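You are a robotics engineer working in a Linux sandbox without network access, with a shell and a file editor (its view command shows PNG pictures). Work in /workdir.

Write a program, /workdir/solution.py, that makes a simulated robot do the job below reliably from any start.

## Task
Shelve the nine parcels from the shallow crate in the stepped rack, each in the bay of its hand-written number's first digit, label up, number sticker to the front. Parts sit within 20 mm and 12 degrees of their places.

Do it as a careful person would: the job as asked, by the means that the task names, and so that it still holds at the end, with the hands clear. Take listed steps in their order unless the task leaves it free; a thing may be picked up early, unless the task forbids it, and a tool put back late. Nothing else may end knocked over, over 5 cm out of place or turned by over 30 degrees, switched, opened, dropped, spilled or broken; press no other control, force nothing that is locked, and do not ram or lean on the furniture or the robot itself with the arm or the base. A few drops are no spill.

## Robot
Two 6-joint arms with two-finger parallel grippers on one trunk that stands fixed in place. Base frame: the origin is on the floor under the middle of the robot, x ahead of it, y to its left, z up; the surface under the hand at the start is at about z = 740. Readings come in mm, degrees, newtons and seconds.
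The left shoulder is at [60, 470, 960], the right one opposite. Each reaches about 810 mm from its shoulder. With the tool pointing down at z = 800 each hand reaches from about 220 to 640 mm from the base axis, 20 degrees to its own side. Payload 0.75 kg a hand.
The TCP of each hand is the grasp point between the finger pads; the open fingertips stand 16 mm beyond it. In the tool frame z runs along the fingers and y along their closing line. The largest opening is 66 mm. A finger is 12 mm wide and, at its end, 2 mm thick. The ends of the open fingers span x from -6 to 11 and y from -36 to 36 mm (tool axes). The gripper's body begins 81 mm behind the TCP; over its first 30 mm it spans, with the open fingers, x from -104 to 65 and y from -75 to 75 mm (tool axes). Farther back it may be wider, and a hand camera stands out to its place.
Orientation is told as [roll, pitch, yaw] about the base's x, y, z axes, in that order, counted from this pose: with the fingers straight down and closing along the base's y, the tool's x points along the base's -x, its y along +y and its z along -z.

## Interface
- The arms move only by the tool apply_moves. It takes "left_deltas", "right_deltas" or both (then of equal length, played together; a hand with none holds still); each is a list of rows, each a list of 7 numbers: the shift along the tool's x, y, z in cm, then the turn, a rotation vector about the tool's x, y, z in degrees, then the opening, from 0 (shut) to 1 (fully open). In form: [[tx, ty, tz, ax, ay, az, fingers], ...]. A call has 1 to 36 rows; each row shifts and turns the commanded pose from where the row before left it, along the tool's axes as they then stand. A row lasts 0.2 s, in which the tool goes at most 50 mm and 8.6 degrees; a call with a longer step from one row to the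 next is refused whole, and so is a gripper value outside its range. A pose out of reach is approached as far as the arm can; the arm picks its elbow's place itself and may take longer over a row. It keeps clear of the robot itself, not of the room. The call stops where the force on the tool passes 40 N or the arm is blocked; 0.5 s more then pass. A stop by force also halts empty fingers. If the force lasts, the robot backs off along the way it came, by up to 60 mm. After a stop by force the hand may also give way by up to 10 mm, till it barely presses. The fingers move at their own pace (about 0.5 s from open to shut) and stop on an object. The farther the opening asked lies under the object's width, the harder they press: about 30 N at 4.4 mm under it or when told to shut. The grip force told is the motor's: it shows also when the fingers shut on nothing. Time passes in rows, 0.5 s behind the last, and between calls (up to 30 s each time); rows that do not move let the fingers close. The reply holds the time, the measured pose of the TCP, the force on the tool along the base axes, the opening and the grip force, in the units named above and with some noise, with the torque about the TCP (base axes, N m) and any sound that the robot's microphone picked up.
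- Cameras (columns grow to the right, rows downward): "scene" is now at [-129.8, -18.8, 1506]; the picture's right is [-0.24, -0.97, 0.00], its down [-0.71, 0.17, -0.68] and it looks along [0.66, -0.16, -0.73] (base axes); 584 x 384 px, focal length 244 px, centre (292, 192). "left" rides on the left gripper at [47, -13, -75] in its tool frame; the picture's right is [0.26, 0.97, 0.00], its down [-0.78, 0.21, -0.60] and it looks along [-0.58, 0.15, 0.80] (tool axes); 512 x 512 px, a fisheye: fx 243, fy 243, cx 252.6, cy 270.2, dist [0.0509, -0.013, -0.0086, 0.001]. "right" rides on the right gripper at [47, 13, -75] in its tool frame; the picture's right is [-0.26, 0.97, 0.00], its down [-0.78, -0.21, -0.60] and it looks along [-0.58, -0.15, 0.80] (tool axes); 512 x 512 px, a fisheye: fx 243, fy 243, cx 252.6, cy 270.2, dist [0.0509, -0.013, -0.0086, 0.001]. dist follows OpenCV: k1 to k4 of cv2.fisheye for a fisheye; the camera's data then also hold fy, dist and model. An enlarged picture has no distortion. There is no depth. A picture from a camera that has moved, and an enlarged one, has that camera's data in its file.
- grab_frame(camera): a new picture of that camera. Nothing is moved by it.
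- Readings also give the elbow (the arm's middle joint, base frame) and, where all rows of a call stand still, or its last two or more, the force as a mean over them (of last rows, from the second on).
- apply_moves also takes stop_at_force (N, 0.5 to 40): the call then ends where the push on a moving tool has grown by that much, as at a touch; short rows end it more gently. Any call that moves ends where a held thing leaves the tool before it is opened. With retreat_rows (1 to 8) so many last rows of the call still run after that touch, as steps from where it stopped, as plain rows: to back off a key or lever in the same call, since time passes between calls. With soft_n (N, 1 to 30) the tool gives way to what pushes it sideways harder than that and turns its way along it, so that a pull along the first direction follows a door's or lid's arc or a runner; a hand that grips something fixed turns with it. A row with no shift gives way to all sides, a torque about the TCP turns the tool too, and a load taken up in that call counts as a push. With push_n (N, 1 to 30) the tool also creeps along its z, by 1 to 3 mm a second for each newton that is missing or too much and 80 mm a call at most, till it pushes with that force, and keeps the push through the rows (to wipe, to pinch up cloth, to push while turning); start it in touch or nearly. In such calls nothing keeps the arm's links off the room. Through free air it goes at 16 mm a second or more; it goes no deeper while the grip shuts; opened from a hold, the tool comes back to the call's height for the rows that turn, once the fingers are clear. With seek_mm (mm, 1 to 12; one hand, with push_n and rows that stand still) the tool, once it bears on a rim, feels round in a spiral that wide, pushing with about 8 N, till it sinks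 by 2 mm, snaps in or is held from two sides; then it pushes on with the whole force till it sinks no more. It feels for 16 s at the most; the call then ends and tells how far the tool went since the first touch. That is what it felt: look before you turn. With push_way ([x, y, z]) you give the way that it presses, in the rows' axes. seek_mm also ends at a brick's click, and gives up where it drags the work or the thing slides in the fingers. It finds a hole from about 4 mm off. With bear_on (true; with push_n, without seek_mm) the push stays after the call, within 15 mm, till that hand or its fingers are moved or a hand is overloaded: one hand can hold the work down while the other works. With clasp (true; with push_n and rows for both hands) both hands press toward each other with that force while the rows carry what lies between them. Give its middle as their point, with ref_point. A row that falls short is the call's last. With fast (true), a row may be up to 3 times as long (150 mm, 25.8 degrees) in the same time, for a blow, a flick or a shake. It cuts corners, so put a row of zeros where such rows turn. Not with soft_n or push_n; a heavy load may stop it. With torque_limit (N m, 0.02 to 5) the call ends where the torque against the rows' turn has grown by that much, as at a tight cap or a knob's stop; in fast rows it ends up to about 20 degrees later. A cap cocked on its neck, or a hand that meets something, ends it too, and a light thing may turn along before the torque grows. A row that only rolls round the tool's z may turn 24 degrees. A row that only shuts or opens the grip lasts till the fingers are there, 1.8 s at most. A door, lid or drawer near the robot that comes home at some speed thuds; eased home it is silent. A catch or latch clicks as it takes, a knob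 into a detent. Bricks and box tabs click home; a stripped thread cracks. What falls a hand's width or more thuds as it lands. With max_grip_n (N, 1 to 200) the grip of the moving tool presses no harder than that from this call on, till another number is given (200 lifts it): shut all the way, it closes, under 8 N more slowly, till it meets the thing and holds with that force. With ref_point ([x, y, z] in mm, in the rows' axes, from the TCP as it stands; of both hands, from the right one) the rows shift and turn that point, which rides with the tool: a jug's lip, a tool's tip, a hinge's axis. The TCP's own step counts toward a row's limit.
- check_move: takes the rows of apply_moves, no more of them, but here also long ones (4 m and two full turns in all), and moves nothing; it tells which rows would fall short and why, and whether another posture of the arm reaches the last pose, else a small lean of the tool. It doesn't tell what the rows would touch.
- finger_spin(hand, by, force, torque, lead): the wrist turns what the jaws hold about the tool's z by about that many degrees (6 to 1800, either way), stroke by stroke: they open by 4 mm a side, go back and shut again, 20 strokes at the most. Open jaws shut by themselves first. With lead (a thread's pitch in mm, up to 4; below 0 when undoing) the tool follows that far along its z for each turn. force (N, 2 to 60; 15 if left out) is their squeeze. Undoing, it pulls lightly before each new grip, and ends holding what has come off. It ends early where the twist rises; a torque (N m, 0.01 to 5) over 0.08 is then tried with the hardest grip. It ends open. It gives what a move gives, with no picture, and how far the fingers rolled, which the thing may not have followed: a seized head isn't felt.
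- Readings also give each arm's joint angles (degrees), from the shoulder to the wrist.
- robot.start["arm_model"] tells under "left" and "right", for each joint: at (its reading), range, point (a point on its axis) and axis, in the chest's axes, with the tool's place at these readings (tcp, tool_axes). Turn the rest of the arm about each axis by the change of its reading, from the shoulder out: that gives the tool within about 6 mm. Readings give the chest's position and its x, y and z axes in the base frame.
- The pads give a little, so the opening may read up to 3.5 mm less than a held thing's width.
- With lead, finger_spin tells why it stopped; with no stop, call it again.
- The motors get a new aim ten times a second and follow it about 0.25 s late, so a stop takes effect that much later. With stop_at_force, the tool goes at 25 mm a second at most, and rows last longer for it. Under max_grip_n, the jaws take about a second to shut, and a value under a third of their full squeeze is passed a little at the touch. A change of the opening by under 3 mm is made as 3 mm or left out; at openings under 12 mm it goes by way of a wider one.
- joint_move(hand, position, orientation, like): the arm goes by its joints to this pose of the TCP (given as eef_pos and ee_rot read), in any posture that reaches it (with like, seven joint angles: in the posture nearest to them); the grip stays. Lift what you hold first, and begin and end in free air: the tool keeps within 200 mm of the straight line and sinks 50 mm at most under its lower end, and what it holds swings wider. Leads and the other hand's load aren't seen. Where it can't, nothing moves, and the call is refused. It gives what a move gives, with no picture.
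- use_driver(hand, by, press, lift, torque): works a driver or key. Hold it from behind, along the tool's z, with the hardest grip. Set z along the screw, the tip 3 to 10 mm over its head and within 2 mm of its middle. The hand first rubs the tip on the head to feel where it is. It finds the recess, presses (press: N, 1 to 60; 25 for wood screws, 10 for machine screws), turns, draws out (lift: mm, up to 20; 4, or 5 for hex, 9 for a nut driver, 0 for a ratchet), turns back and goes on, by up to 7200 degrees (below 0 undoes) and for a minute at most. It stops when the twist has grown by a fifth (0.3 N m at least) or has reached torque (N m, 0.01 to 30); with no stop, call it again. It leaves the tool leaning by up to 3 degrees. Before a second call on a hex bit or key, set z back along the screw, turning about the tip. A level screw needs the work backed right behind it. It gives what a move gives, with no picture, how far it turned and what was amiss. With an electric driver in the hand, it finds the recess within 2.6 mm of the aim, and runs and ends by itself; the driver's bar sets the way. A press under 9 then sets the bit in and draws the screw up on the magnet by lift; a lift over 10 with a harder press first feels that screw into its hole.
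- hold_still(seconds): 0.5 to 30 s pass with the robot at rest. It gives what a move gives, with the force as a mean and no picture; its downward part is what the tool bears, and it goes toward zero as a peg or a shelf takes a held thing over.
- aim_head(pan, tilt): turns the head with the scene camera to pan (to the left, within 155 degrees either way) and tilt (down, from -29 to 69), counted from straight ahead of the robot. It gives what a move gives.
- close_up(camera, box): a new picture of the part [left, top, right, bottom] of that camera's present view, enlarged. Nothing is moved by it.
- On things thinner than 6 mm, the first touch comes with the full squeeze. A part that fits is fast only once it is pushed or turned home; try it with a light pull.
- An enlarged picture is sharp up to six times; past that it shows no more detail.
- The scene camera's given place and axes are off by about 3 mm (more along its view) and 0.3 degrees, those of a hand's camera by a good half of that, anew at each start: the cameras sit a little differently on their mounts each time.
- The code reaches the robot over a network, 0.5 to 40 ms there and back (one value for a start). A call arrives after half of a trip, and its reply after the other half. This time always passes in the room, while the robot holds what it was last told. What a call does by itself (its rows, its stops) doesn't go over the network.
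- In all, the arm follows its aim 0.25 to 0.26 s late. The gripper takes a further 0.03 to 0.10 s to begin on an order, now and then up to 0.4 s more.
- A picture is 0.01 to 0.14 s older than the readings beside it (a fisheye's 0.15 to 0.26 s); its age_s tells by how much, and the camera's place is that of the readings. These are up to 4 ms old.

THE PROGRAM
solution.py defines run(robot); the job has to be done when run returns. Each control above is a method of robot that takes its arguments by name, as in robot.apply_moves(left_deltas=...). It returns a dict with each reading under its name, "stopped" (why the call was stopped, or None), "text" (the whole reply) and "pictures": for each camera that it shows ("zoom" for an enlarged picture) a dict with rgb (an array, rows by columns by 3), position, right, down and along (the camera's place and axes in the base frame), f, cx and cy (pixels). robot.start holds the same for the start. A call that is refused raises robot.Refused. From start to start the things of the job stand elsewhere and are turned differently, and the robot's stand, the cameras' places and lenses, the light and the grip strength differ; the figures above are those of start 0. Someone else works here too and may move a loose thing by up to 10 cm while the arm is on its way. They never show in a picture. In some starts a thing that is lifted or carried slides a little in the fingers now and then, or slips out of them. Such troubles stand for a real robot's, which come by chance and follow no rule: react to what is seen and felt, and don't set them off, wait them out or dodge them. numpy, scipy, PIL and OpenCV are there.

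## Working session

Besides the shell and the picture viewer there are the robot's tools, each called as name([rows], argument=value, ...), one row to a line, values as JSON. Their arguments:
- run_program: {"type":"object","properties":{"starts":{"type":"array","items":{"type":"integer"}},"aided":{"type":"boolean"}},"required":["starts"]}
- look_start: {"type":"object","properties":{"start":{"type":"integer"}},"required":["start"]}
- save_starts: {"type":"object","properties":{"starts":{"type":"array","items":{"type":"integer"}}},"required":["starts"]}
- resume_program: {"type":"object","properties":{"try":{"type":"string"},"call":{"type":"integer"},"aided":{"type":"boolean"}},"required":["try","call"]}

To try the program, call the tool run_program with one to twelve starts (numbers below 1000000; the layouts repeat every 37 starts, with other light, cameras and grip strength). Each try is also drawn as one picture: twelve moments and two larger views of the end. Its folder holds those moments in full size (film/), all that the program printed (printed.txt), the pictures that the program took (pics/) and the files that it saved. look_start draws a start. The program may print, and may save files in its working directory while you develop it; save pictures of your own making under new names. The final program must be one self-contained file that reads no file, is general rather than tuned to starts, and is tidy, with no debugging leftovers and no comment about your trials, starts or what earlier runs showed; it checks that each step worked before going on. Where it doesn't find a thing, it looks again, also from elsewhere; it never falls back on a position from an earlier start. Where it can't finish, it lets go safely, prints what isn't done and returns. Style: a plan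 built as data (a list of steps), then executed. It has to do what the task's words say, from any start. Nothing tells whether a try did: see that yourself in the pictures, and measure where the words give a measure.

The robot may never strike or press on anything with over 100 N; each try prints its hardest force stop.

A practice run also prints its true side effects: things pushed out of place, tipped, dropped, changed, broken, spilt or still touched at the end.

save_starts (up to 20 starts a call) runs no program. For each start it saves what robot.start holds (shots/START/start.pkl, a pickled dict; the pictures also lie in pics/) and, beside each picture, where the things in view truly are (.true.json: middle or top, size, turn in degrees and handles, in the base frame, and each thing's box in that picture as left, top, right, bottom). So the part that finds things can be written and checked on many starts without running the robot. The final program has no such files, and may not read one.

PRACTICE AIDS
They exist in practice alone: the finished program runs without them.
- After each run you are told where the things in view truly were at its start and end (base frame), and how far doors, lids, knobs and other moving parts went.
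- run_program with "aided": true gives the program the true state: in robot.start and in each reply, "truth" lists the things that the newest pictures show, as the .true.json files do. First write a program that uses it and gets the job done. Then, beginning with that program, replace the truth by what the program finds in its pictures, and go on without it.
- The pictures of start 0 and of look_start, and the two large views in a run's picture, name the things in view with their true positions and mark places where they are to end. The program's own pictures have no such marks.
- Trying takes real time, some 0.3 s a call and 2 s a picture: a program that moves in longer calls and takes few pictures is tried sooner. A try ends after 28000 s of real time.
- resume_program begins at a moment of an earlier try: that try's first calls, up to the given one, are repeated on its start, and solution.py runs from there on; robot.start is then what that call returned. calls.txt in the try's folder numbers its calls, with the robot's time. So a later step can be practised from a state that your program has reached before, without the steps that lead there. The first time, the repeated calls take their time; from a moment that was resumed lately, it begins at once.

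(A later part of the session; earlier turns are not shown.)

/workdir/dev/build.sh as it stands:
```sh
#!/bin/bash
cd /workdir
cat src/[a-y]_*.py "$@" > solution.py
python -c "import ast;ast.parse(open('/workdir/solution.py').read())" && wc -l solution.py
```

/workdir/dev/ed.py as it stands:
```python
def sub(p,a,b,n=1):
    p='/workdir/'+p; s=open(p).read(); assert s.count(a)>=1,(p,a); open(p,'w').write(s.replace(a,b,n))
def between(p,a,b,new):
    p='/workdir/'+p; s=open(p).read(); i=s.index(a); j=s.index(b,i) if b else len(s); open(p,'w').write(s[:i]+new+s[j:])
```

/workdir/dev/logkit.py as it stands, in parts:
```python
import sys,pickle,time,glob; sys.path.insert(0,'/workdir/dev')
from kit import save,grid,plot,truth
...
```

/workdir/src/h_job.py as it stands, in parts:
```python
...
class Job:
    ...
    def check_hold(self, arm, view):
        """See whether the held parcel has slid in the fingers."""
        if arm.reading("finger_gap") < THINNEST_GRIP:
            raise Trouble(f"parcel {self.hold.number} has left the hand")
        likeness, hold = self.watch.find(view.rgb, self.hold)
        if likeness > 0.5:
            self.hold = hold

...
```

run_program(starts=[200,201,202,203,204,205,206,207,208,209,210,211])

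```text
start 200: the program ran to its end; ended at 902 s after 490 calls; force stops 0; side effects: none; picture: runs/024_start200/film.png
truly, at the start (base frame, mm): small parcel middle [490.0, 105.0, 776.0], turned -83.0 degrees; small parcel middle [355.0, 50.0, 784.0], turned 100.0 degrees; small parcel middle [461.0, 291.0, 774.0], turned -81.0 degrees; small parcel middle [318.0, 289.0, 780.0], turned -83.0 degrees; small parcel middle [505.0, 12.0, 778.0], turned 100.0 degrees; small parcel middle [330.0, 209.0, 786.0], turned -81.0 degrees; small parcel middle [476.0, 198.0, 782.0], turned 97.0 degrees; small parcel middle [367.0, -29.0, 775.0], turned -80.0 degrees; small parcel middle [343.0, 130.0, 773.0], turned -81.0 degrees; shallow parcel crate middle [413.0, 141.0, 769.0], turned -81.0 degrees; stepped parcel rack middle [415.0, -325.0, 842.0], turned -90.0 degrees; battery cover middle [370.0, 445.0, 748.0], turned 3.0 degrees; battery cover middle [280.0, 445.0, 748.0], turned -3.0 degrees; battery cover middle [460.0, 445.0, 748.0], turned 1.0 degrees; battery cover middle [550.0, 445.0, 748.0], turned -1.0 degrees; handheld scanner middle [331.0, 550.0, 751.0], turned -93.0 degrees
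truly, at the end (base frame, mm): small parcel middle [346.0, -174.0, 811.0], turned -90.0 degrees; small parcel middle [348.0, -249.0, 819.0], turned -90.0 degrees; small parcel middle [346.0, -326.0, 809.0], turned -88.0 degrees; small parcel middle [343.0, -403.0, 815.0], turned -90.0 degrees; small parcel middle [343.0, -479.0, 813.0], turned -89.0 degrees; small parcel middle [486.0, -211.0, 886.0], turned -90.0 degrees; small parcel middle [482.0, -288.0, 882.0], turned -90.0 degrees; small parcel middle [486.0, -364.0, 875.0], turned -88.0 degrees; small parcel middle [483.0, -441.0, 873.0], turned -90.0 degrees; handheld scanner middle [331.0, 648.0, 751.0], turned -89.0 degrees; handheld scanner middle [331.0, 550.0, 751.0], turned -93.0 degrees; handheld scanner middle [331.0, 745.0, 751.0], turned -92.0 degrees; battery cover middle [280.0, 445.0, 748.0], turned -3.0 degrees; battery cover middle [370.0, 445.0, 748.0], turned 3.0 degrees; charging dock middle [495.0, 695.0, 761.0], turned -90.0 degrees; battery cover middle [460.0, 445.0, 748.0], turned 1.0 degrees
All nine parcels are shelved.

start 201: the program ran to its end; ended at 878 s after 478 calls; force stops 0; side effects: none; picture: runs/024_start201/film.png
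truly, at the start (base frame, mm): small parcel middle [533.0, 129.0, 776.0], turned -94.0 degrees; small parcel middle [389.0, 102.0, 784.0], turned 89.0 degrees; small parcel middle [541.0, 317.0, 774.0], turned -92.0 degrees; small parcel middle [400.0, 343.0, 780.0], turned -94.0 degrees; small parcel middle [529.0, 35.0, 778.0], turned 89.0 degrees; small parcel middle [396.0, 263.0, 786.0], turned -92.0 degrees; small parcel middle [537.0, 223.0, 782.0], turned 86.0 degrees; small parcel middle [386.0, 21.0, 775.0], turned -91.0 degrees; small parcel middle [393.0, 182.0, 773.0], turned -92.0 degrees; stepped parcel rack middle [366.0, -275.0, 842.0], turned -90.0 degrees; shallow parcel crate middle [464.0, 179.0, 769.0], turned -92.0 degrees; battery cover middle [320.0, 495.0, 748.0], turned 3.0 degrees; battery cover middle [410.0, 495.0, 748.0], turned 1.0 degrees; battery cover middle [230.0, 495.0, 748.0], turned -3.0 degrees; battery cover middle [500.0, 495.0, 748.0], turned -1.0 degrees
truly, at the end (base frame, mm): small parcel middle [296.0, -120.0, 811.0], turned -89.0 degrees; small parcel middle [296.0, -198.0, 819.0], turned -89.0 degrees; small parcel middle [297.0, -273.0, 809.0], turned -91.0 degrees; small parcel middle [300.0, -347.0, 815.0], turned -90.0 degrees; small parcel middle [296.0, -424.0, 813.0], turned -90.0 degrees; small parcel middle [433.0, -160.0, 886.0], turned -90.0 degrees; small parcel middle [434.0, -236.0, 882.0], turned -89.0 degrees; small parcel middle [432.0, -312.0, 875.0], turned -88.0 degrees; small parcel middle [435.0, -388.0, 873.0], turned -90.0 degrees; handheld scanner middle [281.0, 600.0, 751.0], turned -93.0 degrees; handheld scanner middle [281.0, 698.0, 751.0], turned -89.0 degrees; battery cover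 middle [230.0, 495.0, 748.0], turned -3.0 degrees; battery cover middle [320.0, 495.0, 748.0], turned 3.0 degrees; battery cover middle [410.0, 495.0, 748.0], turned 1.0 degrees; handheld scanner middle [281.0, 795.0, 751.0], turned -92.0 degrees; charging dock middle [445.0, 745.0, 761.0], turned -90.0 degrees
All nine parcels are shelved.

start 202: the program ran to its end; ended at 942 s after 510 calls; force stops 0; side effects: none; picture: runs/024_start202/film.png
truly, at the start (base frame, mm): small parcel middle [527.0, 133.0, 776.0], turned -101.0 degrees; small parcel middle [381.0, 123.0, 784.0], turned 82.0 degrees; small parcel middle [557.0, 319.0, 774.0], turned -99.0 degrees; small parcel middle [420.0, 362.0, 780.0], turned -101.0 degrees; small parcel middle [512.0, 41.0, 778.0], turned 82.0 degrees; small parcel middle [407.0, 282.0, 786.0], turned -99.0 degrees; small parcel middle [542.0, 226.0, 782.0], turned 79.0 degrees; small parcel middle [368.0, 44.0, 775.0], turned -98.0 degrees; small parcel middle [394.0, 203.0, 773.0], turned -99.0 degrees; stepped parcel rack middle [365.0, -275.0, 842.0], turned -90.0 degrees; shallow parcel crate middle [464.0, 191.0, 769.0], turned -99.0 degrees; battery cover middle [320.0, 495.0, 748.0], turned 3.0 degrees; battery cover middle [410.0, 495.0, 748.0], turned 1.0 degrees; battery cover middle [230.0, 495.0, 748.0], turned -3.0 degrees; battery cover middle [500.0, 495.0, 748.0], turned -1.0 degrees
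truly, at the end (base frame, mm): small parcel middle [295.0, -122.0, 811.0], turned -90.0 degrees; small parcel middle [296.0, -196.0, 819.0], turned -90.0 degrees; small parcel middle [303.0, -272.0, 809.0], turned -90.0 degrees; small parcel middle [297.0, -348.0, 815.0], turned -90.0 degrees; small parcel middle [304.0, -426.0, 813.0], turned -90.0 degrees; small parcel middle [436.0, -157.0, 886.0], turned -90.0 degrees; small parcel middle [432.0, -235.0, 882.0], turned -90.0 degrees; small parcel middle [435.0, -311.0, 875.0], turned -88.0 degrees; small parcel middle [437.0, -387.0, 873.0], turned -90.0 degrees; handheld scanner middle [281.0, 600.0, 751.0], turned -93.0 degrees; handheld scanner middle [281.0, 698.0, 751.0], turned -89.0 degrees; battery cover middle [230.0, 495.0, 748.0], turned -3.0 degrees; battery cover middle [320.0, 495.0, 748.0], turned 3.0 degrees; battery cover middle [410.0, 495.0, 748.0], turned 1.0 degrees; handheld scanner middle [281.0, 795.0, 751.0], turned -92.0 degrees; charging dock middle [445.0, 745.0, 761.0], turned -90.0 degrees
All nine parcels are shelved.

start 203: the program ran to its end; ended at 969 s after 514 calls; force stops 0; side effects: none; picture: runs/024_start203/film.png
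truly, at the start (base frame, mm): small parcel middle [634.0, 207.0, 776.0], turned -92.0 degrees; small parcel middle [492.0, 175.0, 784.0], turned 91.0 degrees; small parcel middle [636.0, 395.0, 774.0], turned -91.0 degrees; small parcel middle [494.0, 416.0, 780.0], turned -92.0 degrees; small parcel middle [633.0, 113.0, 778.0], turned 91.0 degrees; small parcel middle [493.0, 336.0, 786.0], turned -91.0 degrees; small parcel middle [635.0, 301.0, 782.0], turned 88.0 degrees; small parcel middle [491.0, 94.0, 775.0], turned -89.0 degrees; small parcel middle [492.0, 255.0, 773.0], turned -91.0 degrees; stepped parcel rack middle [465.0, -225.0, 842.0], turned -90.0 degrees; battery cover middle [330.0, 545.0, 748.0], turned -3.0 degrees; battery cover middle [420.0, 545.0, 748.0], turned 3.0 degrees; shallow parcel crate middle [563.0, 254.0, 769.0], turned -91.0 degrees
truly, at the end (base frame, mm): small parcel middle [397.0, -69.0, 811.0], turned -90.0 degrees; small parcel middle [394.0, -146.0, 819.0], turned -91.0 degrees; small parcel middle [396.0, -223.0, 809.0], turned -89.0 degrees; small parcel middle [397.0, -297.0, 815.0], turned -90.0 degrees; small parcel middle [396.0, -373.0, 813.0], turned -89.0 degrees; small parcel middle [533.0, -107.0, 886.0], turned -90.0 degrees; small parcel middle [532.0, -184.0, 882.0], turned -90.0 degrees; small parcel middle [531.0, -261.0, 875.0], turned -87.0 degrees; small parcel middle [532.0, -336.0, 873.0], turned -89.0 degrees; battery cover middle [330.0, 545.0, 748.0], turned -3.0 degrees; handheld scanner middle [381.0, 650.0, 751.0], turned -93.0 degrees; battery cover middle [420.0, 545.0, 748.0], turned 3.0 degrees; handheld scanner middle [381.0, 748.0, 751.0], turned -89.0 degrees; battery cover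 middle [510.0, 545.0, 748.0], turned 1.0 degrees; handheld scanner middle [381.0, 845.0, 751.0], turned -92.0 degrees
All nine parcels are shelved.

start 204: the program ran to its end; ended at 941 s after 516 calls; force stops 0; side effects: none; picture: runs/024_start204/film.png
truly, at the start (base frame, mm): small parcel middle [498.0, 50.0, 776.0], turned -89.0 degrees; small parcel middle [357.0, 10.0, 784.0], turned 94.0 degrees; small parcel middle [489.0, 238.0, 774.0], turned -87.0 degrees; small parcel middle [346.0, 251.0, 780.0], turned -89.0 degrees; small parcel middle [502.0, -44.0, 778.0], turned 94.0 degrees; small parcel middle [350.0, 171.0, 786.0], turned -87.0 degrees; small parcel middle [493.0, 144.0, 782.0], turned 91.0 degrees; small parcel middle [361.0, -71.0, 775.0], turned -86.0 degrees; small parcel middle [354.0, 90.0, 773.0], turned -87.0 degrees; stepped parcel rack middle [366.0, -375.0, 842.0], turned -90.0 degrees; shallow parcel crate middle [424.0, 94.0, 769.0], turned -87.0 degrees
truly, at the end (base frame, mm): small parcel middle [295.0, -220.0, 811.0], turned -89.0 degrees; small parcel middle [300.0, -299.0, 819.0], turned -90.0 degrees; small parcel middle [299.0, -372.0, 809.0], turned -90.0 degrees; small parcel middle [295.0, -450.0, 815.0], turned -91.0 degrees; small parcel middle [296.0, -526.0, 813.0], turned -90.0 degrees; small parcel middle [434.0, -259.0, 886.0], turned -90.0 degrees; small parcel middle [436.0, -334.0, 882.0], turned -90.0 degrees; small parcel middle [434.0, -410.0, 875.0], turned -89.0 degrees; small parcel middle [437.0, -488.0, 873.0], turned -90.0 degrees; handheld scanner middle [281.0, 598.0, 751.0], turned -89.0 degrees; handheld scanner middle [281.0, 695.0, 751.0], turned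 -92.0 degrees; handheld scanner middle [281.0, 500.0, 751.0], turned -93.0 degrees; charging dock middle [445.0, 645.0, 761.0], turned -90.0 degrees; handheld scanner middle [281.0, 792.0, 751.0], turned -87.0 degrees; battery cover middle [320.0, 395.0, 748.0], turned 3.0 degrees; battery cover middle [230.0, 395.0, 748.0], turned -3.0 degrees
the left hand was stopped: stopped in row 6 (left hand): the held thing left the tool; the commanded pose is now the measured one
parcel 3 slid too far to be carried
All nine parcels are shelved.

start 205: the program ran to its end; ended at 918 s after 500 calls; force stops 0; side effects: none; picture: runs/024_start205/film.png
truly, at the start (base frame, mm): small parcel middle [487.0, 69.0, 776.0], turned -101.0 degrees; small parcel middle [341.0, 60.0, 784.0], turned 82.0 degrees; small parcel middle [519.0, 254.0, 774.0], turned -100.0 degrees; small parcel middle [382.0, 298.0, 780.0], turned -101.0 degrees; small parcel middle [471.0, -24.0, 778.0], turned 82.0 degrees; small parcel middle [368.0, 219.0, 786.0], turned -100.0 degrees; small parcel middle [503.0, 162.0, 782.0], turned 79.0 degrees; small parcel middle [328.0, -20.0, 775.0], turned -98.0 degrees; small parcel middle [355.0, 139.0, 773.0], turned -100.0 degrees; shallow parcel crate middle [425.0, 127.0, 769.0], turned -100.0 degrees; stepped parcel rack middle [415.0, -325.0, 842.0], turned -90.0 degrees; battery cover middle [280.0, 445.0, 748.0], turned -3.0 degrees; battery cover middle [370.0, 445.0, 748.0], turned 3.0 degrees
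truly, at the end (base frame, mm): small parcel middle [344.0, -173.0, 811.0], turned -89.0 degrees; small parcel middle [351.0, -244.0, 819.0], turned -90.0 degrees; small parcel middle [349.0, -323.0, 809.0], turned -90.0 degrees; small parcel middle [345.0, -400.0, 815.0], turned -91.0 degrees; small parcel middle [345.0, -478.0, 813.0], turned -90.0 degrees; small parcel middle [482.0, -210.0, 886.0], turned -90.0 degrees; small parcel middle [482.0, -285.0, 882.0], turned -89.0 degrees; small parcel middle [486.0, -361.0, 875.0], turned -90.0 degrees; small parcel middle [491.0, -439.0, 873.0], turned -90.0 degrees; handheld scanner middle [331.0, 550.0, 751.0], turned -93.0 degrees; handheld scanner middle [331.0, 648.0, 751.0], turned -89.0 degrees; battery cover middle [280.0, 445.0, 748.0], turned -3.0 degrees; handheld scanner middle [331.0, 745.0, 751.0], turned -92.0 degrees; battery cover middle [370.0, 445.0, 748.0], turned 3.0 degrees; battery cover middle [460.0, 445.0, 748.0], turned 1.0 degrees; charging dock middle [495.0, 695.0, 761.0], turned -90.0 degrees
parcel 2 is not where it was
All nine parcels are shelved.

start 206: the program ran to its end; ended at 949 s after 515 calls; force stops 0; side effects: none; picture: runs/024_start206/film.png
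truly, at the start (base frame, mm): small parcel middle [541.0, 46.0, 776.0], turned -97.0 degrees; small parcel middle [397.0, 26.0, 784.0], turned 86.0 degrees; small parcel middle [559.0, 233.0, 774.0], turned -96.0 degrees; small parcel middle [420.0, 266.0, 780.0], turned -97.0 degrees; small parcel middle [532.0, -48.0, 778.0], turned 86.0 degrees; small parcel middle [412.0, 186.0, 786.0], turned -96.0 degrees; small parcel middle [550.0, 139.0, 782.0], turned 83.0 degrees; small parcel middle [389.0, -54.0, 775.0], turned -94.0 degrees; small parcel middle [404.0, 106.0, 773.0], turned -96.0 degrees; shallow parcel crate middle [475.0, 99.0, 769.0], turned -96.0 degrees; battery cover middle [320.0, 395.0, 748.0], turned 3.0 degrees; battery cover middle [410.0, 395.0, 748.0], turned 1.0 degrees; battery cover middle [230.0, 395.0, 748.0], turned -3.0 degrees; stepped parcel rack middle [365.0, -375.0, 842.0], turned -90.0 degrees; battery cover middle [500.0, 395.0, 748.0], turned -1.0 degrees
truly, at the end (base frame, mm): small parcel middle [295.0, -224.0, 811.0], turned -89.0 degrees; small parcel middle [300.0, -295.0, 819.0], turned -90.0 degrees; small parcel middle [305.0, -372.0, 809.0], turned -90.0 degrees; small parcel middle [297.0, -450.0, 815.0], turned -90.0 degrees; small parcel middle [300.0, -530.0, 813.0], turned -90.0 degrees; small parcel middle [435.0, -261.0, 886.0], turned -90.0 degrees; small parcel middle [433.0, -336.0, 882.0], turned -90.0 degrees; small parcel middle [435.0, -414.0, 875.0], turned -88.0 degrees; small parcel middle [434.0, -491.0, 873.0], turned -90.0 degrees; handheld scanner middle [281.0, 598.0, 751.0], turned -89.0 degrees; handheld scanner middle [281.0, 500.0, 751.0], turned -93.0 degrees; handheld scanner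 middle [281.0, 695.0, 751.0], turned -92.0 degrees; charging dock middle [445.0, 645.0, 761.0], turned -90.0 degrees; handheld scanner middle [281.0, 792.0, 751.0], turned -87.0 degrees; battery cover middle [320.0, 395.0, 748.0], turned 3.0 degrees; battery cover middle [230.0, 395.0, 748.0], turned -3.0 degrees
the left hand did not get through: stopped in row 4 (left hand): the held thing left the tool; the commanded pose is now the measured one
All nine parcels are shelved.

start 207: the program ran to its end; ended at 984 s after 539 calls; force stops 0; side effects: none; picture: runs/024_start207/film.png
truly, at the start (base frame, mm): small parcel middle [527.0, 31.0, 776.0], turned -103.0 degrees; small parcel middle [381.0, 26.0, 784.0], turned 80.0 degrees; small parcel middle [565.0, 215.0, 774.0], turned -101.0 degrees; small parcel middle [429.0, 263.0, 780.0], turned -103.0 degrees; small parcel middle [508.0, -61.0, 778.0], turned 80.0 degrees; small parcel middle [413.0, 184.0, 786.0], turned -101.0 degrees; small parcel middle [546.0, 123.0, 782.0], turned 77.0 degrees; small parcel middle [365.0, -52.0, 775.0], turned -100.0 degrees; small parcel middle [397.0, 105.0, 773.0], turned -101.0 degrees; stepped parcel rack middle [366.0, -375.0, 842.0], turned -90.0 degrees; shallow parcel crate middle [467.0, 91.0, 769.0], turned -101.0 degrees; battery cover middle [230.0, 395.0, 748.0], turned -3.0 degrees; battery cover middle [320.0, 395.0, 748.0], turned 3.0 degrees; battery cover middle [410.0, 395.0, 748.0], turned 1.0 degrees
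truly, at the end (base frame, mm): small parcel middle [297.0, -219.0, 811.0], turned -90.0 degrees; small parcel middle [297.0, -297.0, 819.0], turned -89.0 degrees; small parcel middle [300.0, -374.0, 809.0], turned -90.0 degrees; small parcel middle [296.0, -451.0, 815.0], turned -91.0 degrees; small parcel middle [292.0, -527.0, 813.0], turned -90.0 degrees; small parcel middle [437.0, -257.0, 886.0], turned -90.0 degrees; small parcel middle [433.0, -335.0, 882.0], turned -90.0 degrees; small parcel middle [431.0, -413.0, 875.0], turned -90.0 degrees; small parcel middle [434.0, -488.0, 873.0], turned -90.0 degrees; handheld scanner middle [281.0, 598.0, 751.0], turned -89.0 degrees; handheld scanner middle [281.0, 695.0, 751.0], turned -92.0 degrees; handheld scanner middle [281.0, 500.0, 751.0], turned -93.0 degrees; charging dock middle [445.0, 645.0, 761.0], turned -90.0 degrees; handheld scanner middle [281.0, 792.0, 751.0], turned -87.0 degrees; battery cover middle [320.0, 395.0, 748.0], turned 3.0 degrees; battery cover middle [230.0, 395.0, 748.0], turned -3.0 degrees
the left hand was stopped: stopped in row 10 (left hand): the held thing left the tool; the commanded pose is now the measured one
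the left hand was stopped: stopped in row 6 (left hand): the held thing left the tool; the commanded pose is now the measured one
All nine parcels are shelved.

start 208: the program ran to its end; ended at 1060 s after 563 calls; force stops 0; side effects: none; picture: runs/024_start208/film.png
truly, at the start (base frame, mm): small parcel middle [581.0, 189.0, 776.0], turned -86.0 degrees; small parcel middle [442.0, 143.0, 784.0], turned 97.0 degrees; small parcel middle [564.0, 376.0, 774.0], turned -85.0 degrees; small parcel middle [421.0, 384.0, 780.0], turned -86.0 degrees; small parcel middle [589.0, 96.0, 778.0], turned 97.0 degrees; small parcel middle [428.0, 303.0, 786.0], turned -85.0 degrees; small parcel middle [572.0, 283.0, 782.0], turned 94.0 degrees; small parcel middle [449.0, 63.0, 775.0], turned -83.0 degrees; small parcel middle [435.0, 223.0, 773.0], turned -85.0 degrees; stepped parcel rack middle [515.0, -225.0, 842.0], turned -90.0 degrees; shallow parcel crate middle [506.0, 230.0, 769.0], turned -85.0 degrees; battery cover middle [380.0, 545.0, 748.0], turned -3.0 degrees
truly, at the end (base frame, mm): small parcel middle [449.0, -71.0, 811.0], turned -89.0 degrees; small parcel middle [450.0, -149.0, 819.0], turned -90.0 degrees; small parcel middle [446.0, -224.0, 809.0], turned -90.0 degrees; small parcel middle [446.0, -298.0, 815.0], turned -91.0 degrees; small parcel middle [443.0, -377.0, 813.0], turned -90.0 degrees; small parcel middle [583.0, -107.0, 886.0], turned -90.0 degrees; small parcel middle [584.0, -186.0, 882.0], turned -89.0 degrees; small parcel middle [583.0, -263.0, 875.0], turned -88.0 degrees; small parcel middle [585.0, -338.0, 873.0], turned -90.0 degrees; battery cover middle [380.0, 545.0, 748.0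], turned -3.0 degrees; handheld scanner middle [431.0, 650.0, 751.0], turned -93.0 degrees; battery cover middle [470.0, 545.0, 748.0], turned 3.0 degrees; handheld scanner middle [431.0, 748.0, 751.0], turned -89.0 degrees
parcel 1 is not where it was
the fingers met something beside parcel 7
the fingers met something beside parcel 1
All nine parcels are shelved.

start 209: the program ran to its end; ended at 790 s after 430 calls; force stops 0; side effects: none; picture: runs/024_start209/film.png
truly, at the start (base frame, mm): small parcel middle [456.0, 48.0, 776.0], turned -99.0 degrees; small parcel middle [311.0, 33.0, 784.0], turned 84.0 degrees; small parcel middle [481.0, 234.0, 774.0], turned -98.0 degrees; small parcel middle [343.0, 273.0, 780.0], turned -99.0 degrees; small parcel middle [444.0, -45.0, 778.0], turned 84.0 degrees; small parcel middle [332.0, 193.0, 786.0], turned -98.0 degrees; small parcel middle [469.0, 141.0, 782.0], turned 81.0 degrees; small parcel middle [301.0, -46.0, 775.0], turned -96.0 degrees; small parcel middle [322.0, 113.0, 773.0], turned -98.0 degrees; shallow parcel crate middle [392.0, 104.0, 769.0], turned -98.0 degrees; battery cover middle [410.0, 395.0, 748.0], turned 1.0 degrees; battery cover middle [320.0, 395.0, 748.0], turned 3.0 degrees; stepped parcel rack middle [366.0, -375.0, 842.0], turned -90.0 degrees; battery cover middle [500.0, 395.0, 748.0], turned -1.0 degrees; battery cover middle [230.0, 395.0, 748.0], turned -3.0 degrees; handheld scanner middle [281.0, 500.0, 751.0], turned -93.0 degrees
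truly, at the end (base frame, mm): small parcel middle [297.0, -220.0, 811.0], turned -90.0 degrees; small parcel middle [300.0, -294.0, 819.0], turned -90.0 degrees; small parcel middle [297.0, -375.0, 809.0], turned -89.0 degrees; small parcel middle [296.0, -451.0, 815.0], turned -91.0 degrees; small parcel middle [295.0, -528.0, 813.0], turned -89.0 degrees; small parcel middle [432.0, -261.0, 886.0], turned -90.0 degrees; small parcel middle [433.0, -335.0, 882.0], turned -90.0 degrees; small parcel middle [435.0, -413.0, 875.0], turned -88.0 degrees; small parcel middle [441.0, -488.0, 873.0], turned -90.0 degrees; handheld scanner middle [281.0, 598.0, 751.0], turned -89.0 degrees; handheld scanner middle [281.0, 695.0, 751.0], turned -92.0 degrees; handheld scanner middle [281.0, 500.0, 751.0], turned -93.0 degrees; charging dock middle [445.0, 645.0, 761.0], turned -90.0 degrees; handheld scanner middle [281.0, 792.0, 751.0], turned -87.0 degrees; battery cover middle [320.0, 395.0, 748.0], turned 3.0 degrees; battery cover middle [230.0, 395.0, 748.0], turned -3.0 degrees
All nine parcels are shelved.

start 210: the program ran to its end; ended at 806 s after 449 calls; force stops 0; side effects: none; picture: runs/024_start210/film.png
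truly, at the start (base frame, mm): small parcel middle [511.0, 67.0, 776.0], turned -76.0 degrees; small parcel middle [384.0, -4.0, 784.0], turned 107.0 degrees; small parcel middle [460.0, 248.0, 774.0], turned -74.0 degrees; small parcel middle [318.0, 229.0, 780.0], turned -76.0 degrees; small parcel middle [537.0, -23.0, 778.0], turned 107.0 degrees; small parcel middle [340.0, 151.0, 786.0], turned -74.0 degrees; small parcel middle [485.0, 158.0, 782.0], turned 104.0 degrees; small parcel middle [406.0, -81.0, 775.0], turned -73.0 degrees; small parcel middle [362.0, 74.0, 773.0], turned -74.0 degrees; shallow parcel crate middle [430.0, 93.0, 769.0], turned -74.0 degrees; battery cover middle [320.0, 395.0, 748.0], turned 3.0 degrees; battery cover middle [230.0, 395.0, 748.0], turned -3.0 degrees; battery cover middle [410.0, 395.0, 748.0], turned 1.0 degrees; battery cover middle [500.0, 395.0, 748.0], turned -1.0 degrees; stepped parcel rack middle [365.0, -375.0, 842.0], turned -90.0 degrees; handheld scanner middle [281.0, 500.0, 751.0], turned -93.0 degrees
truly, at the end (base frame, mm): small parcel middle [297.0, -220.0, 811.0], turned -90.0 degrees; small parcel middle [297.0, -295.0, 819.0], turned -89.0 degrees; small parcel middle [297.0, -373.0, 809.0], turned -90.0 degrees; small parcel middle [298.0, -449.0, 815.0], turned -91.0 degrees; small parcel middle [298.0, -526.0, 813.0], turned -89.0 degrees; small parcel middle [436.0, -257.0, 886.0], turned -90.0 degrees; small parcel middle [436.0, -334.0, 882.0], turned -90.0 degrees; small parcel middle [435.0, -410.0, 875.0], turned -89.0 degrees; small parcel middle [436.0, -487.0, 873.0], turned -90.0 degrees; handheld scanner middle [281.0, 598.0, 751.0], turned -89.0 degrees; handheld scanner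 middle [281.0, 695.0, 751.0], turned -92.0 degrees; handheld scanner middle [281.0, 500.0, 751.0], turned -93.0 degrees; charging dock middle [445.0, 645.0, 761.0], turned -90.0 degrees; handheld scanner middle [281.0, 792.0, 751.0], turned -87.0 degrees; battery cover middle [320.0, 395.0, 748.0], turned 3.0 degrees; battery cover middle [230.0, 395.0, 748.0], turned -3.0 degrees
parcel 4 is not where it was
All nine parcels are shelved.

start 211: the program ran to its end; ended at 891 s after 482 calls; force stops 0; side effects: none; picture: runs/024_start211/film.png
truly, at the start (base frame, mm): small parcel middle [476.0, 83.0, 776.0], turned -87.0 degrees; small parcel middle [337.0, 38.0, 784.0], turned 96.0 degrees; small parcel middle [460.0, 270.0, 774.0], turned -85.0 degrees; small parcel middle [317.0, 278.0, 780.0], turned -87.0 degrees; small parcel middle [484.0, -11.0, 778.0], turned 96.0 degrees; small parcel middle [324.0, 198.0, 786.0], turned -85.0 degrees; small parcel middle [468.0, 177.0, 782.0], turned 93.0 degrees; small parcel middle [344.0, -43.0, 775.0], turned -84.0 degrees; small parcel middle [330.0, 118.0, 773.0], turned -85.0 degrees; shallow parcel crate middle [401.0, 124.0, 769.0], turned -85.0 degrees; stepped parcel rack middle [415.0, -325.0, 842.0], turned -90.0 degrees; battery cover middle [370.0, 445.0, 748.0], turned 3.0 degrees; battery cover middle [280.0, 445.0, 748.0], turned -3.0 degrees; battery cover middle [460.0, 445.0, 748.0], turned 1.0 degrees; battery cover middle [550.0, 445.0, 748.0], turned -1.0 degrees; handheld scanner middle [331.0, 550.0, 751.0], turned -93.0 degrees
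truly, at the end (base frame, mm): small parcel middle [347.0, -170.0, 811.0], turned -90.0 degrees; small parcel middle [346.0, -247.0, 819.0], turned -90.0 degrees; small parcel middle [351.0, -322.0, 809.0], turned -90.0 degrees; small parcel middle [346.0, -399.0, 815.0], turned -90.0 degrees; small parcel middle [346.0, -476.0, 813.0], turned -90.0 degrees; small parcel middle [484.0, -210.0, 886.0], turned -90.0 degrees; small parcel middle [482.0, -286.0, 882.0], turned -89.0 degrees; small parcel middle [486.0, -362.0, 875.0], turned -88.0 degrees; small parcel middle [485.0, -438.0, 873.0], turned -90.0 degrees; handheld scanner middle [331.0, 550.0, 751.0], turned -93.0 degrees; handheld scanner middle [331.0, 648.0, 751.0], turned -89.0 degrees; battery cover middle [280.0, 445.0, 748.0], turned -3.0 degrees; handheld scanner middle [331.0, 745.0, 751.0], turned -92.0 degrees; battery cover middle [370.0, 445.0, 748.0], turned 3.0 degrees; battery cover middle [460.0, 445.0, 748.0], turned 1.0 degrees; charging dock middle [495.0, 695.0, 761.0], turned -90.0 degrees
the left hand was stopped: stopped in row 5 (left hand): the held thing left the tool; the commanded pose is now the measured one
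All nine parcels are shelved.
```

```bash
cd /workdir && python dev/ev.py '024_*' | grep -v "^PLAN\|ASSIGN\|cpu" | grep -v "AGAIN" | cut -c1-140; for s in 204 206 207 211; do echo "== $s"; grep -B7 -A1 "^[0-9].*left the tool" runs/024_start$s/trace.txt | grep -v "miss\|LOCATE" | cut -c1-150; done
```

```text
===== /workdir/runs/024_start200
 218 pick right 6 False 0     LOCATE 0.96 shift [ 1.9 -8.5 -2. ] 0.5
 442 pick right 5 True 42     SLID 0.63 [-2.5  3.   3. ] grip 11.7
===== /workdir/runs/024_start201
  93 pick left 1 False 10     LOCATE 0.71 shift [ 0.9 -2.1  2. ] 0.0
 194 pick right 8 False 18    FINGERS [66.0, 6.9, 2.8, 41.2]
 222 pick left 7 True 0       LOCATE 0.75 shift [-0.1  0.   2. ] -0.5
 272 pick left 6 False 0      LOCATE 0.78 shift [ 0.4 -3.   0. ] 0.0
 284 relay left 6 False 0.0   SLID 0.58 [ 2.5  5.  11. ] grip 10.7
 371 pick left 4 False 0      LOCATE 0.79 shift [-0.8 -0.3 -2. ] 0.0
 422 pick left 5 True 34      LOCATE 0.73 shift [-1.6 -0.8  6. ] 0.5
 434 relay left 5 False 0.0   SLID 0.17 [-15.5  29.5  29. ] grip -12.0
 444 pick right 5 False 0     LOCATE 0.94 shift [10.4 -2.5 -6. ] -0.5
===== /workdir/runs/024_start202
  87 shelve right 3 False 0.0 LOCATE 0.97 shift [ 8.5  2.4 -4. ] -0.5
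 103 relay left 1 False 0.0   SLID 0.88 [0.5 3.5 1. ] grip 12.0
 158 relay left 2 False 0.0   SLID 0.8 [-1.  3.  1.] grip 7.8
 447 shelve right 5 False 0.0 LOCATE 0.95 shift [10.1  0.2 -4. ] -0.5
===== /workdir/runs/024_start203
 119 pick right 2 False 0     LOCATE 0.93 shift [ 5.4 -8.2 -2. ] 1.5
 373 pick right 7 False 10    LOCATE 0.96 shift [-1.9 11.2 -2. ] 0.0
 480 pick right 5 False 0     LOCATE 0.96 shift [ 1.8 10.3 -2. ] 0.0
===== /workdir/runs/024_start204
  49 pick left 1 False 18     TROUBLE the left hand was stopped: stopped in row 6 (left hand): the held thing left the tool; the commanded p
  62 pick left 3 False 0      LOCATE 0.98 shift [19.7 23.5 -2. ] 0.0
  72 pick left 3 False 0      SLID 0.83 [ 0. 29.  1.] grip -13.4
  81 pick left 3 False 0      TROUBLE parcel 3 slid too far to be carried
 163 shelve right 2 False 0.0 SLID 0.9 [-0.5  3.   0. ] grip 11.6
 188 relay left 7 False 0.0   SLID 0.81 [0.  6.5 0. ] grip 11.1
 241 relay left 1 False 0.0   SLID 0.85 [ 0.5  6.5 -1. ] grip 6.7
 497 shelve right 8 False 0.0 SLID 0.77 [-1.5  5.   4. ] grip 10.0
===== /workdir/runs/024_start205
 143 pick left 2 False 0      LOCATE 0.31 shift [-6.7  7.1  2. ] 3.5
 143 pick left 2 False 0      TROUBLE parcel 2 is not where it was
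 290 pick right 9 False 0     LOCATE 0.98 shift [  1.2 -10.6  -2. ] 0.0
===== /workdir/runs/024_start206
  64 pick right 3 False 0     LOCATE 0.97 shift [  3.5 -11.1   0. ] 0.0
  87 shelve right 3 False 0.0 LOCATE 0.97 shift [10.3  2.   0. ] -0.5
 100 pick left 2 False 0      SLID 0.54 [-1.5  2.  -1. ] grip 12.1
 101 relay left 2 False 0.0   TEXT ['heard: thud']
 101 relay left 2 False 0.0   TROUBLE the left hand did not get through: stopped in row 4 (left hand): the held thing left the tool; the com
 192 pick right 2 False 0     LOCATE 0.93 shift [ 1.2 -9.5 -2. ] 0.0
 248 pick right 6 False 0     LOCATE 0.97 shift [ 0.9 -8.2 -2. ] 0.5
 314 shelve right 9 False 0.0 SLID 0.95 [0.  6.5 0. ] grip 1.2
 444 shelve right 7 False 0.0 SLID 0.95 [-0.5  7.5  0. ] grip 9.1
 495 shelve right 5 False 0.0 SLID 0.92 [0.  6.5 0. ] grip 10.5
===== /workdir/runs/024_start207
  63 pick right 3 False 0     LOCATE 0.97 shift [  5.  -12.1  -2. ] 0.0
 100 pick left 2 False 0      TROUBLE the left hand was stopped: stopped in row 10 (left hand): the held thing left the tool; the commanded 
 138 pick right 2 False 0     LOCATE 0.94 shift [  4. -13.  -4.] -0.5
 194 pick right 1 False 0     LOCATE 0.97 shift [ 1.4 -9.  -2. ] 0.0
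 275 pick right 6 False 0     LOCATE 0.97 shift [  2.8 -11.3  -4. ] 0.0
 288 shelve right 6 False 0.0 SLID 0.92 [-0.5  4.5  1. ] grip 10.8
 311 pick left 4 False 0      TROUBLE the left hand was stopped: stopped in row 6 (left hand): the held thing left the tool; the commanded p
 337 relay left 9 False 0.0   SLID 0.97 [0.  3.5 1. ] grip 11.2
 350 pick right 9 False 0     LOCATE 0.97 shift [  4.6 -14.4  -4. ] 0.0
 389 relay left 7 False 0.0   SLID 0.84 [0. 5. 1.] grip 13.9
 401 pick right 7 False 0     LOCATE 0.96 shift [-3.6 10.4 -2. ] -1.0
 451 pick right 4 False 0     LOCATE 0.97 shift [  3.3 -10.4  -4. ] -0.5
 489 relay right 5 False 0.0  SLID 0.77 [-0.5  4.   0. ] grip 12.8
===== /workdir/runs/024_start208
  64 pick right 3 False 0     LOCATE 0.96 shift [  3.2 -12.3  -4. ] 0.0
  91 pick left 1 False 18     LOCATE 0.43 shift [ -3.6 -10.9   6. ] 1.5
  91 pick left 1 False 18     TROUBLE parcel 1 is not where it was
 128 pick right 2 False 0     LOCATE 0.94 shift [  3.5 -10.4  -4. ] 0.0
 159 pick left 7 True 0       TROUBLE the fingers met something beside parcel 7
 171 pick left 1 False 10     FINGERS [66.0, -3.8, 53.6, -3.2]
 178 pick left 1 False 10     ROOMIER drag -20.0
 182 pick left 1 False 10     TROUBLE the fingers met something beside parcel 1
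 274 pick right 6 False 42    LOCATE 0.93 shift [  3.  -11.6  -4. ] 0.0
 324 pick right 9 False 0     LOCATE 0.98 shift [ 2.4 -8.8 -4. ] 0.0
 361 pick left 4 False 0      SLID 0.54 [ 3.  5. 12.] grip 10.8
 375 pick right 4 False 0     LOCATE 0.96 shift [  3.9 -12.4  -4. ] 1.0
 465 pick left 5 True 42      SLID 0.15 [-3.  -3.5 -5. ] grip 18.4
 467 relay left 5 False 0.0   SLID 0.45 [ 0.5 -1.  -1. ] grip 15.9
 479 pick right 5 False 0     LOCATE 0.97 shift [-0.3  8.4 -4. ] 0.0
 530 pick right 7 False 26    LOCATE 0.95 shift [-1.3  8.5 -2. ] 0.0
===== /workdir/runs/024_start209
 100 pick left 3 False 0      SLID 0.93 [-0.5  5.   3. ] grip 8.6
 102 relay left 3 False 0.0   SLID 0.9 [-0.5  5.   3. ] grip 8.6
 154 shelve right 2 False 0.0 SLID 0.88 [-1. 11.  1.] grip -0.8
 255 shelve right 9 False 0.0 SLID 0.96 [-0.5  6.5  2. ] grip 4.2
 265 shelve right 9 False 0.0 LOCATE 0.97 shift [ 8.8  0.1 -4. ] 0.0
 280 relay left 4 False 0.0   SLID 0.89 [-0.5  6.   0. ] grip 9.3
===== /workdir/runs/024_start210
 326 pick left 4 False 0      LOCATE 0.28 shift [ -6.8  29.1 -10. ] -7.5
 326 pick left 4 False 0      TROUBLE parcel 4 is not where it was
 401 pick right 5 True 34     SLID 0.36 [-10.5   2.5  -4. ] grip 14.3
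===== /workdir/runs/024_start211
 306 pick left 9 False 0      TROUBLE the left hand was stopped: stopped in row 5 (left hand): the held thing left the tool; the commanded p
== 204
45 66.5 left 6  [488.2  53.6 798.4] 0.2 17.6 F [-6.1, 6.7, 1.9] gap 65.9 0.1 
46 68.3 left 6  [489.5  51.6 793.4] 0.4 18.0 F [-8.8, 11.7, 2.4] gap 65.9 0.1 
47 70.6 left 6 {'max_grip_n': 14.0} [490.3  49.9 793.5] 0.3 18.1 F [1.2, -1.9, 1.6] gap 52.9 11.8 
48 grab_frame {'camera': 'left'}
49 73.1 left 14  [491.6  48.7 853.5] 0.6 18.7 F [-4.8, 4.5, -0.7] gap 17.8 0.0 stopped in row 6 (left hand): the held thing left the tool; the command
== 206
98 grab_frame {'camera': 'left'}
99 172.9 left 13  [394.4  29.6 905.1] 176.2 -0.4 F [1.6, -2.5, -6.0] gap 47.9 11.9 
100 grab_frame {'camera': 'left'}
      SLID 0.54 [-1.5  2.  -1. ] grip 12.1
      SQUINT left [-3.1 -3.9]
-- relay left 2 False 0.0 0.0 0.0
101 175.4 left 33  [359.1  17.2 926.5] -163.8 -0.7 F [-4.3, 6.0, -1.4] gap 16.5 0.1 stopped in row 4 (left hand): the held thing left the tool; the co
   TEXT ['heard: thud']
== 207
96 165.1 left 6  [372.8  26.4 818. ] 171.3 -0.5 F [0.5, -1.5, 3.2] gap 65.9 0.0 
97 166.8 left 6  [372.5  26.4 810.7] 171.3 -0.2 F [-0.2, -1.4, 3.9] gap 65.9 0.1 
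98 169.6 left 6 {'max_grip_n': 14.0} [372.   26.7 808.7] 171.3 0.0 F [0.2, -2.1, 0.9] gap 47.7 14.6 
99 grab_frame {'camera': 'left'}
100 173.3 left 13  [373.   26.4 908. ] 171.2 -0.5 F [4.0, -4.3, 2.0] gap 11.1 0.1 stopped in row 10 (left hand): the held thing left the tool; the com
--
307 559.2 left 6  [421.7 258.5 809.1] -12.0 -0.2 F [-1.5, 0.6, 1.9] gap 65.9 0.0 
308 560.9 left 6  [422.5 258.  802.1] -12.0 0.0 F [2.5, -0.7, 3.3] gap 65.9 0.0 
309 563.5 left 6 {'max_grip_n': 14.0} [422.5 258.6 801.1] -12.3 -0.1 F [3.1, -0.5, 4.6] gap 50.0 11.3 
310 grab_frame {'camera': 'left'}
311 565.8 left 14  [426.  255.7 860.2] -12.3 1.2 F [0.7, 0.1, 0.5] gap 29.3 0.1 stopped in row 6 (left hand): the held thing left the tool; the comman
== 211
302 552.7 left 6  [331.1 121.6 801.8] 5.4 0.2 F [0.4, 0.0, 3.4] gap 66.0 0.1 
303 554.4 left 6  [331.1 121.4 793.1] 5.3 0.2 F [0.5, -1.8, 2.7] gap 66.0 0.1 
304 556.9 left 6 {'max_grip_n': 14.0} [330.6 122.7 792.4] 5.2 0.0 F [0.9, -0.8, 3.9] gap 50.7 12.5 
305 grab_frame {'camera': 'left'}
306 559.3 left 12  [334.  118.6 843.7] 5.2 0.7 F [-0.5, 1.0, -0.5] gap 24.5 0.1 stopped in row 5 (left hand): the held thing left the tool; the comman
```

View /workdir/runs/024_start207/film.png

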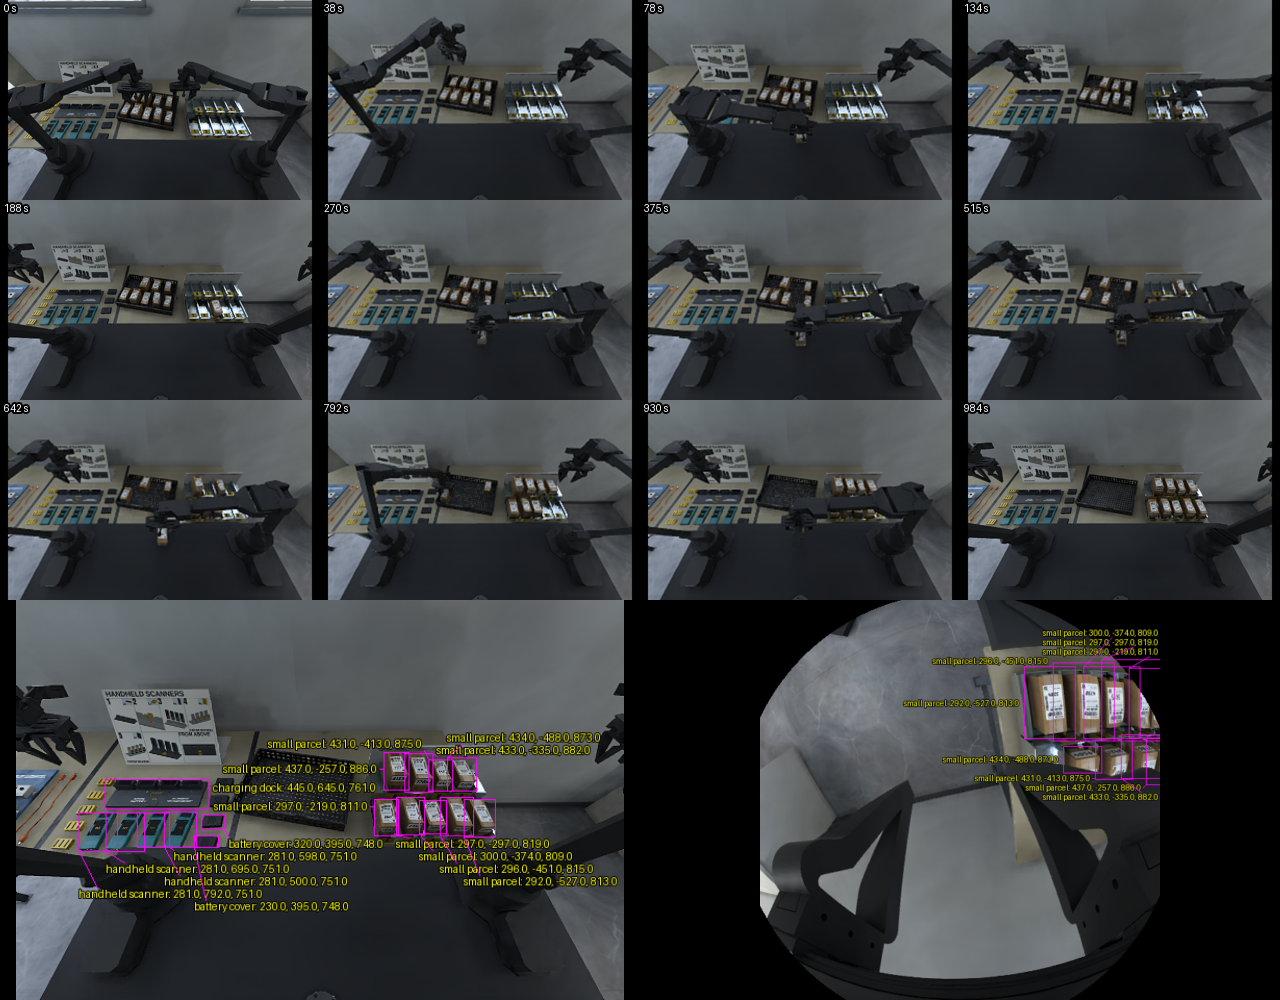

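```bash
cd /workdir && python - <<'EOF'
import glob,re
for d in sorted(glob.glob('runs/019*/trace.txt')+glob.glob('runs/02[0-3]*/trace.txt')):
    L=open(d).read().split('\n')
    for i,l in enumerate(L):
        if l.strip().startswith('SLID'):
            v=[float(x) for x in re.findall(r'-?\d+\.\d*',l)]
            if 0.45<v[0]<0.8 and max(abs(x) for x in v[1:4])>2.9:
                h=[x.strip() for x in L[i-4:i] if 'HELD' in x]
                print(d.split('/')[1],l.strip(),'|',h[-1][15:] if h else '')
EOF
```

```text
019_start4 SLID 0.66 [-1. -1. -4.] grip 14.9 |  [ 6.5 -2.3  0.4] tilt 2.0
019_start75 SLID 0.66 [-1.   6.5 -0. ] grip 7.5 |  [ 1.   1.  -8.3] tilt 2.0
020_start129 SLID 0.75 [1.  5.5 1. ] grip 10.0 |  [  5.6  -0.4 -10.3] tilt 2.0
020_start129 SLID 0.7 [-1.   3.5 -2. ] grip 10.7 |  [ 1.5 -1.1 -1.8] tilt 1.0
022_start130 SLID 0.48 [ 2.5  5.  11. ] grip 10.0 |  [ 1.1 -1.7  1.5] tilt 1.0
022_start80 SLID 0.74 [-1. -1. -4.] grip 14.1 |  [ 4.4  4.8 -0.9] tilt 0.0
022_start80 SLID 0.68 [-1. -1. -4.] grip 15.4 |  [ 4.5  4.4 -1.5] tilt 1.0
```

```bash
cd /workdir && cp solution.py dev/solution_024.py && python - <<'EOF'
import sys; sys.path.insert(0,'/workdir/dev')
from ed import sub
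sub('src/h_job.py','if likeness > 0.5:','if likeness > 0.6:')
EOF
dev/build.sh dev/hook.py
```

```text
1725 solution.py
```

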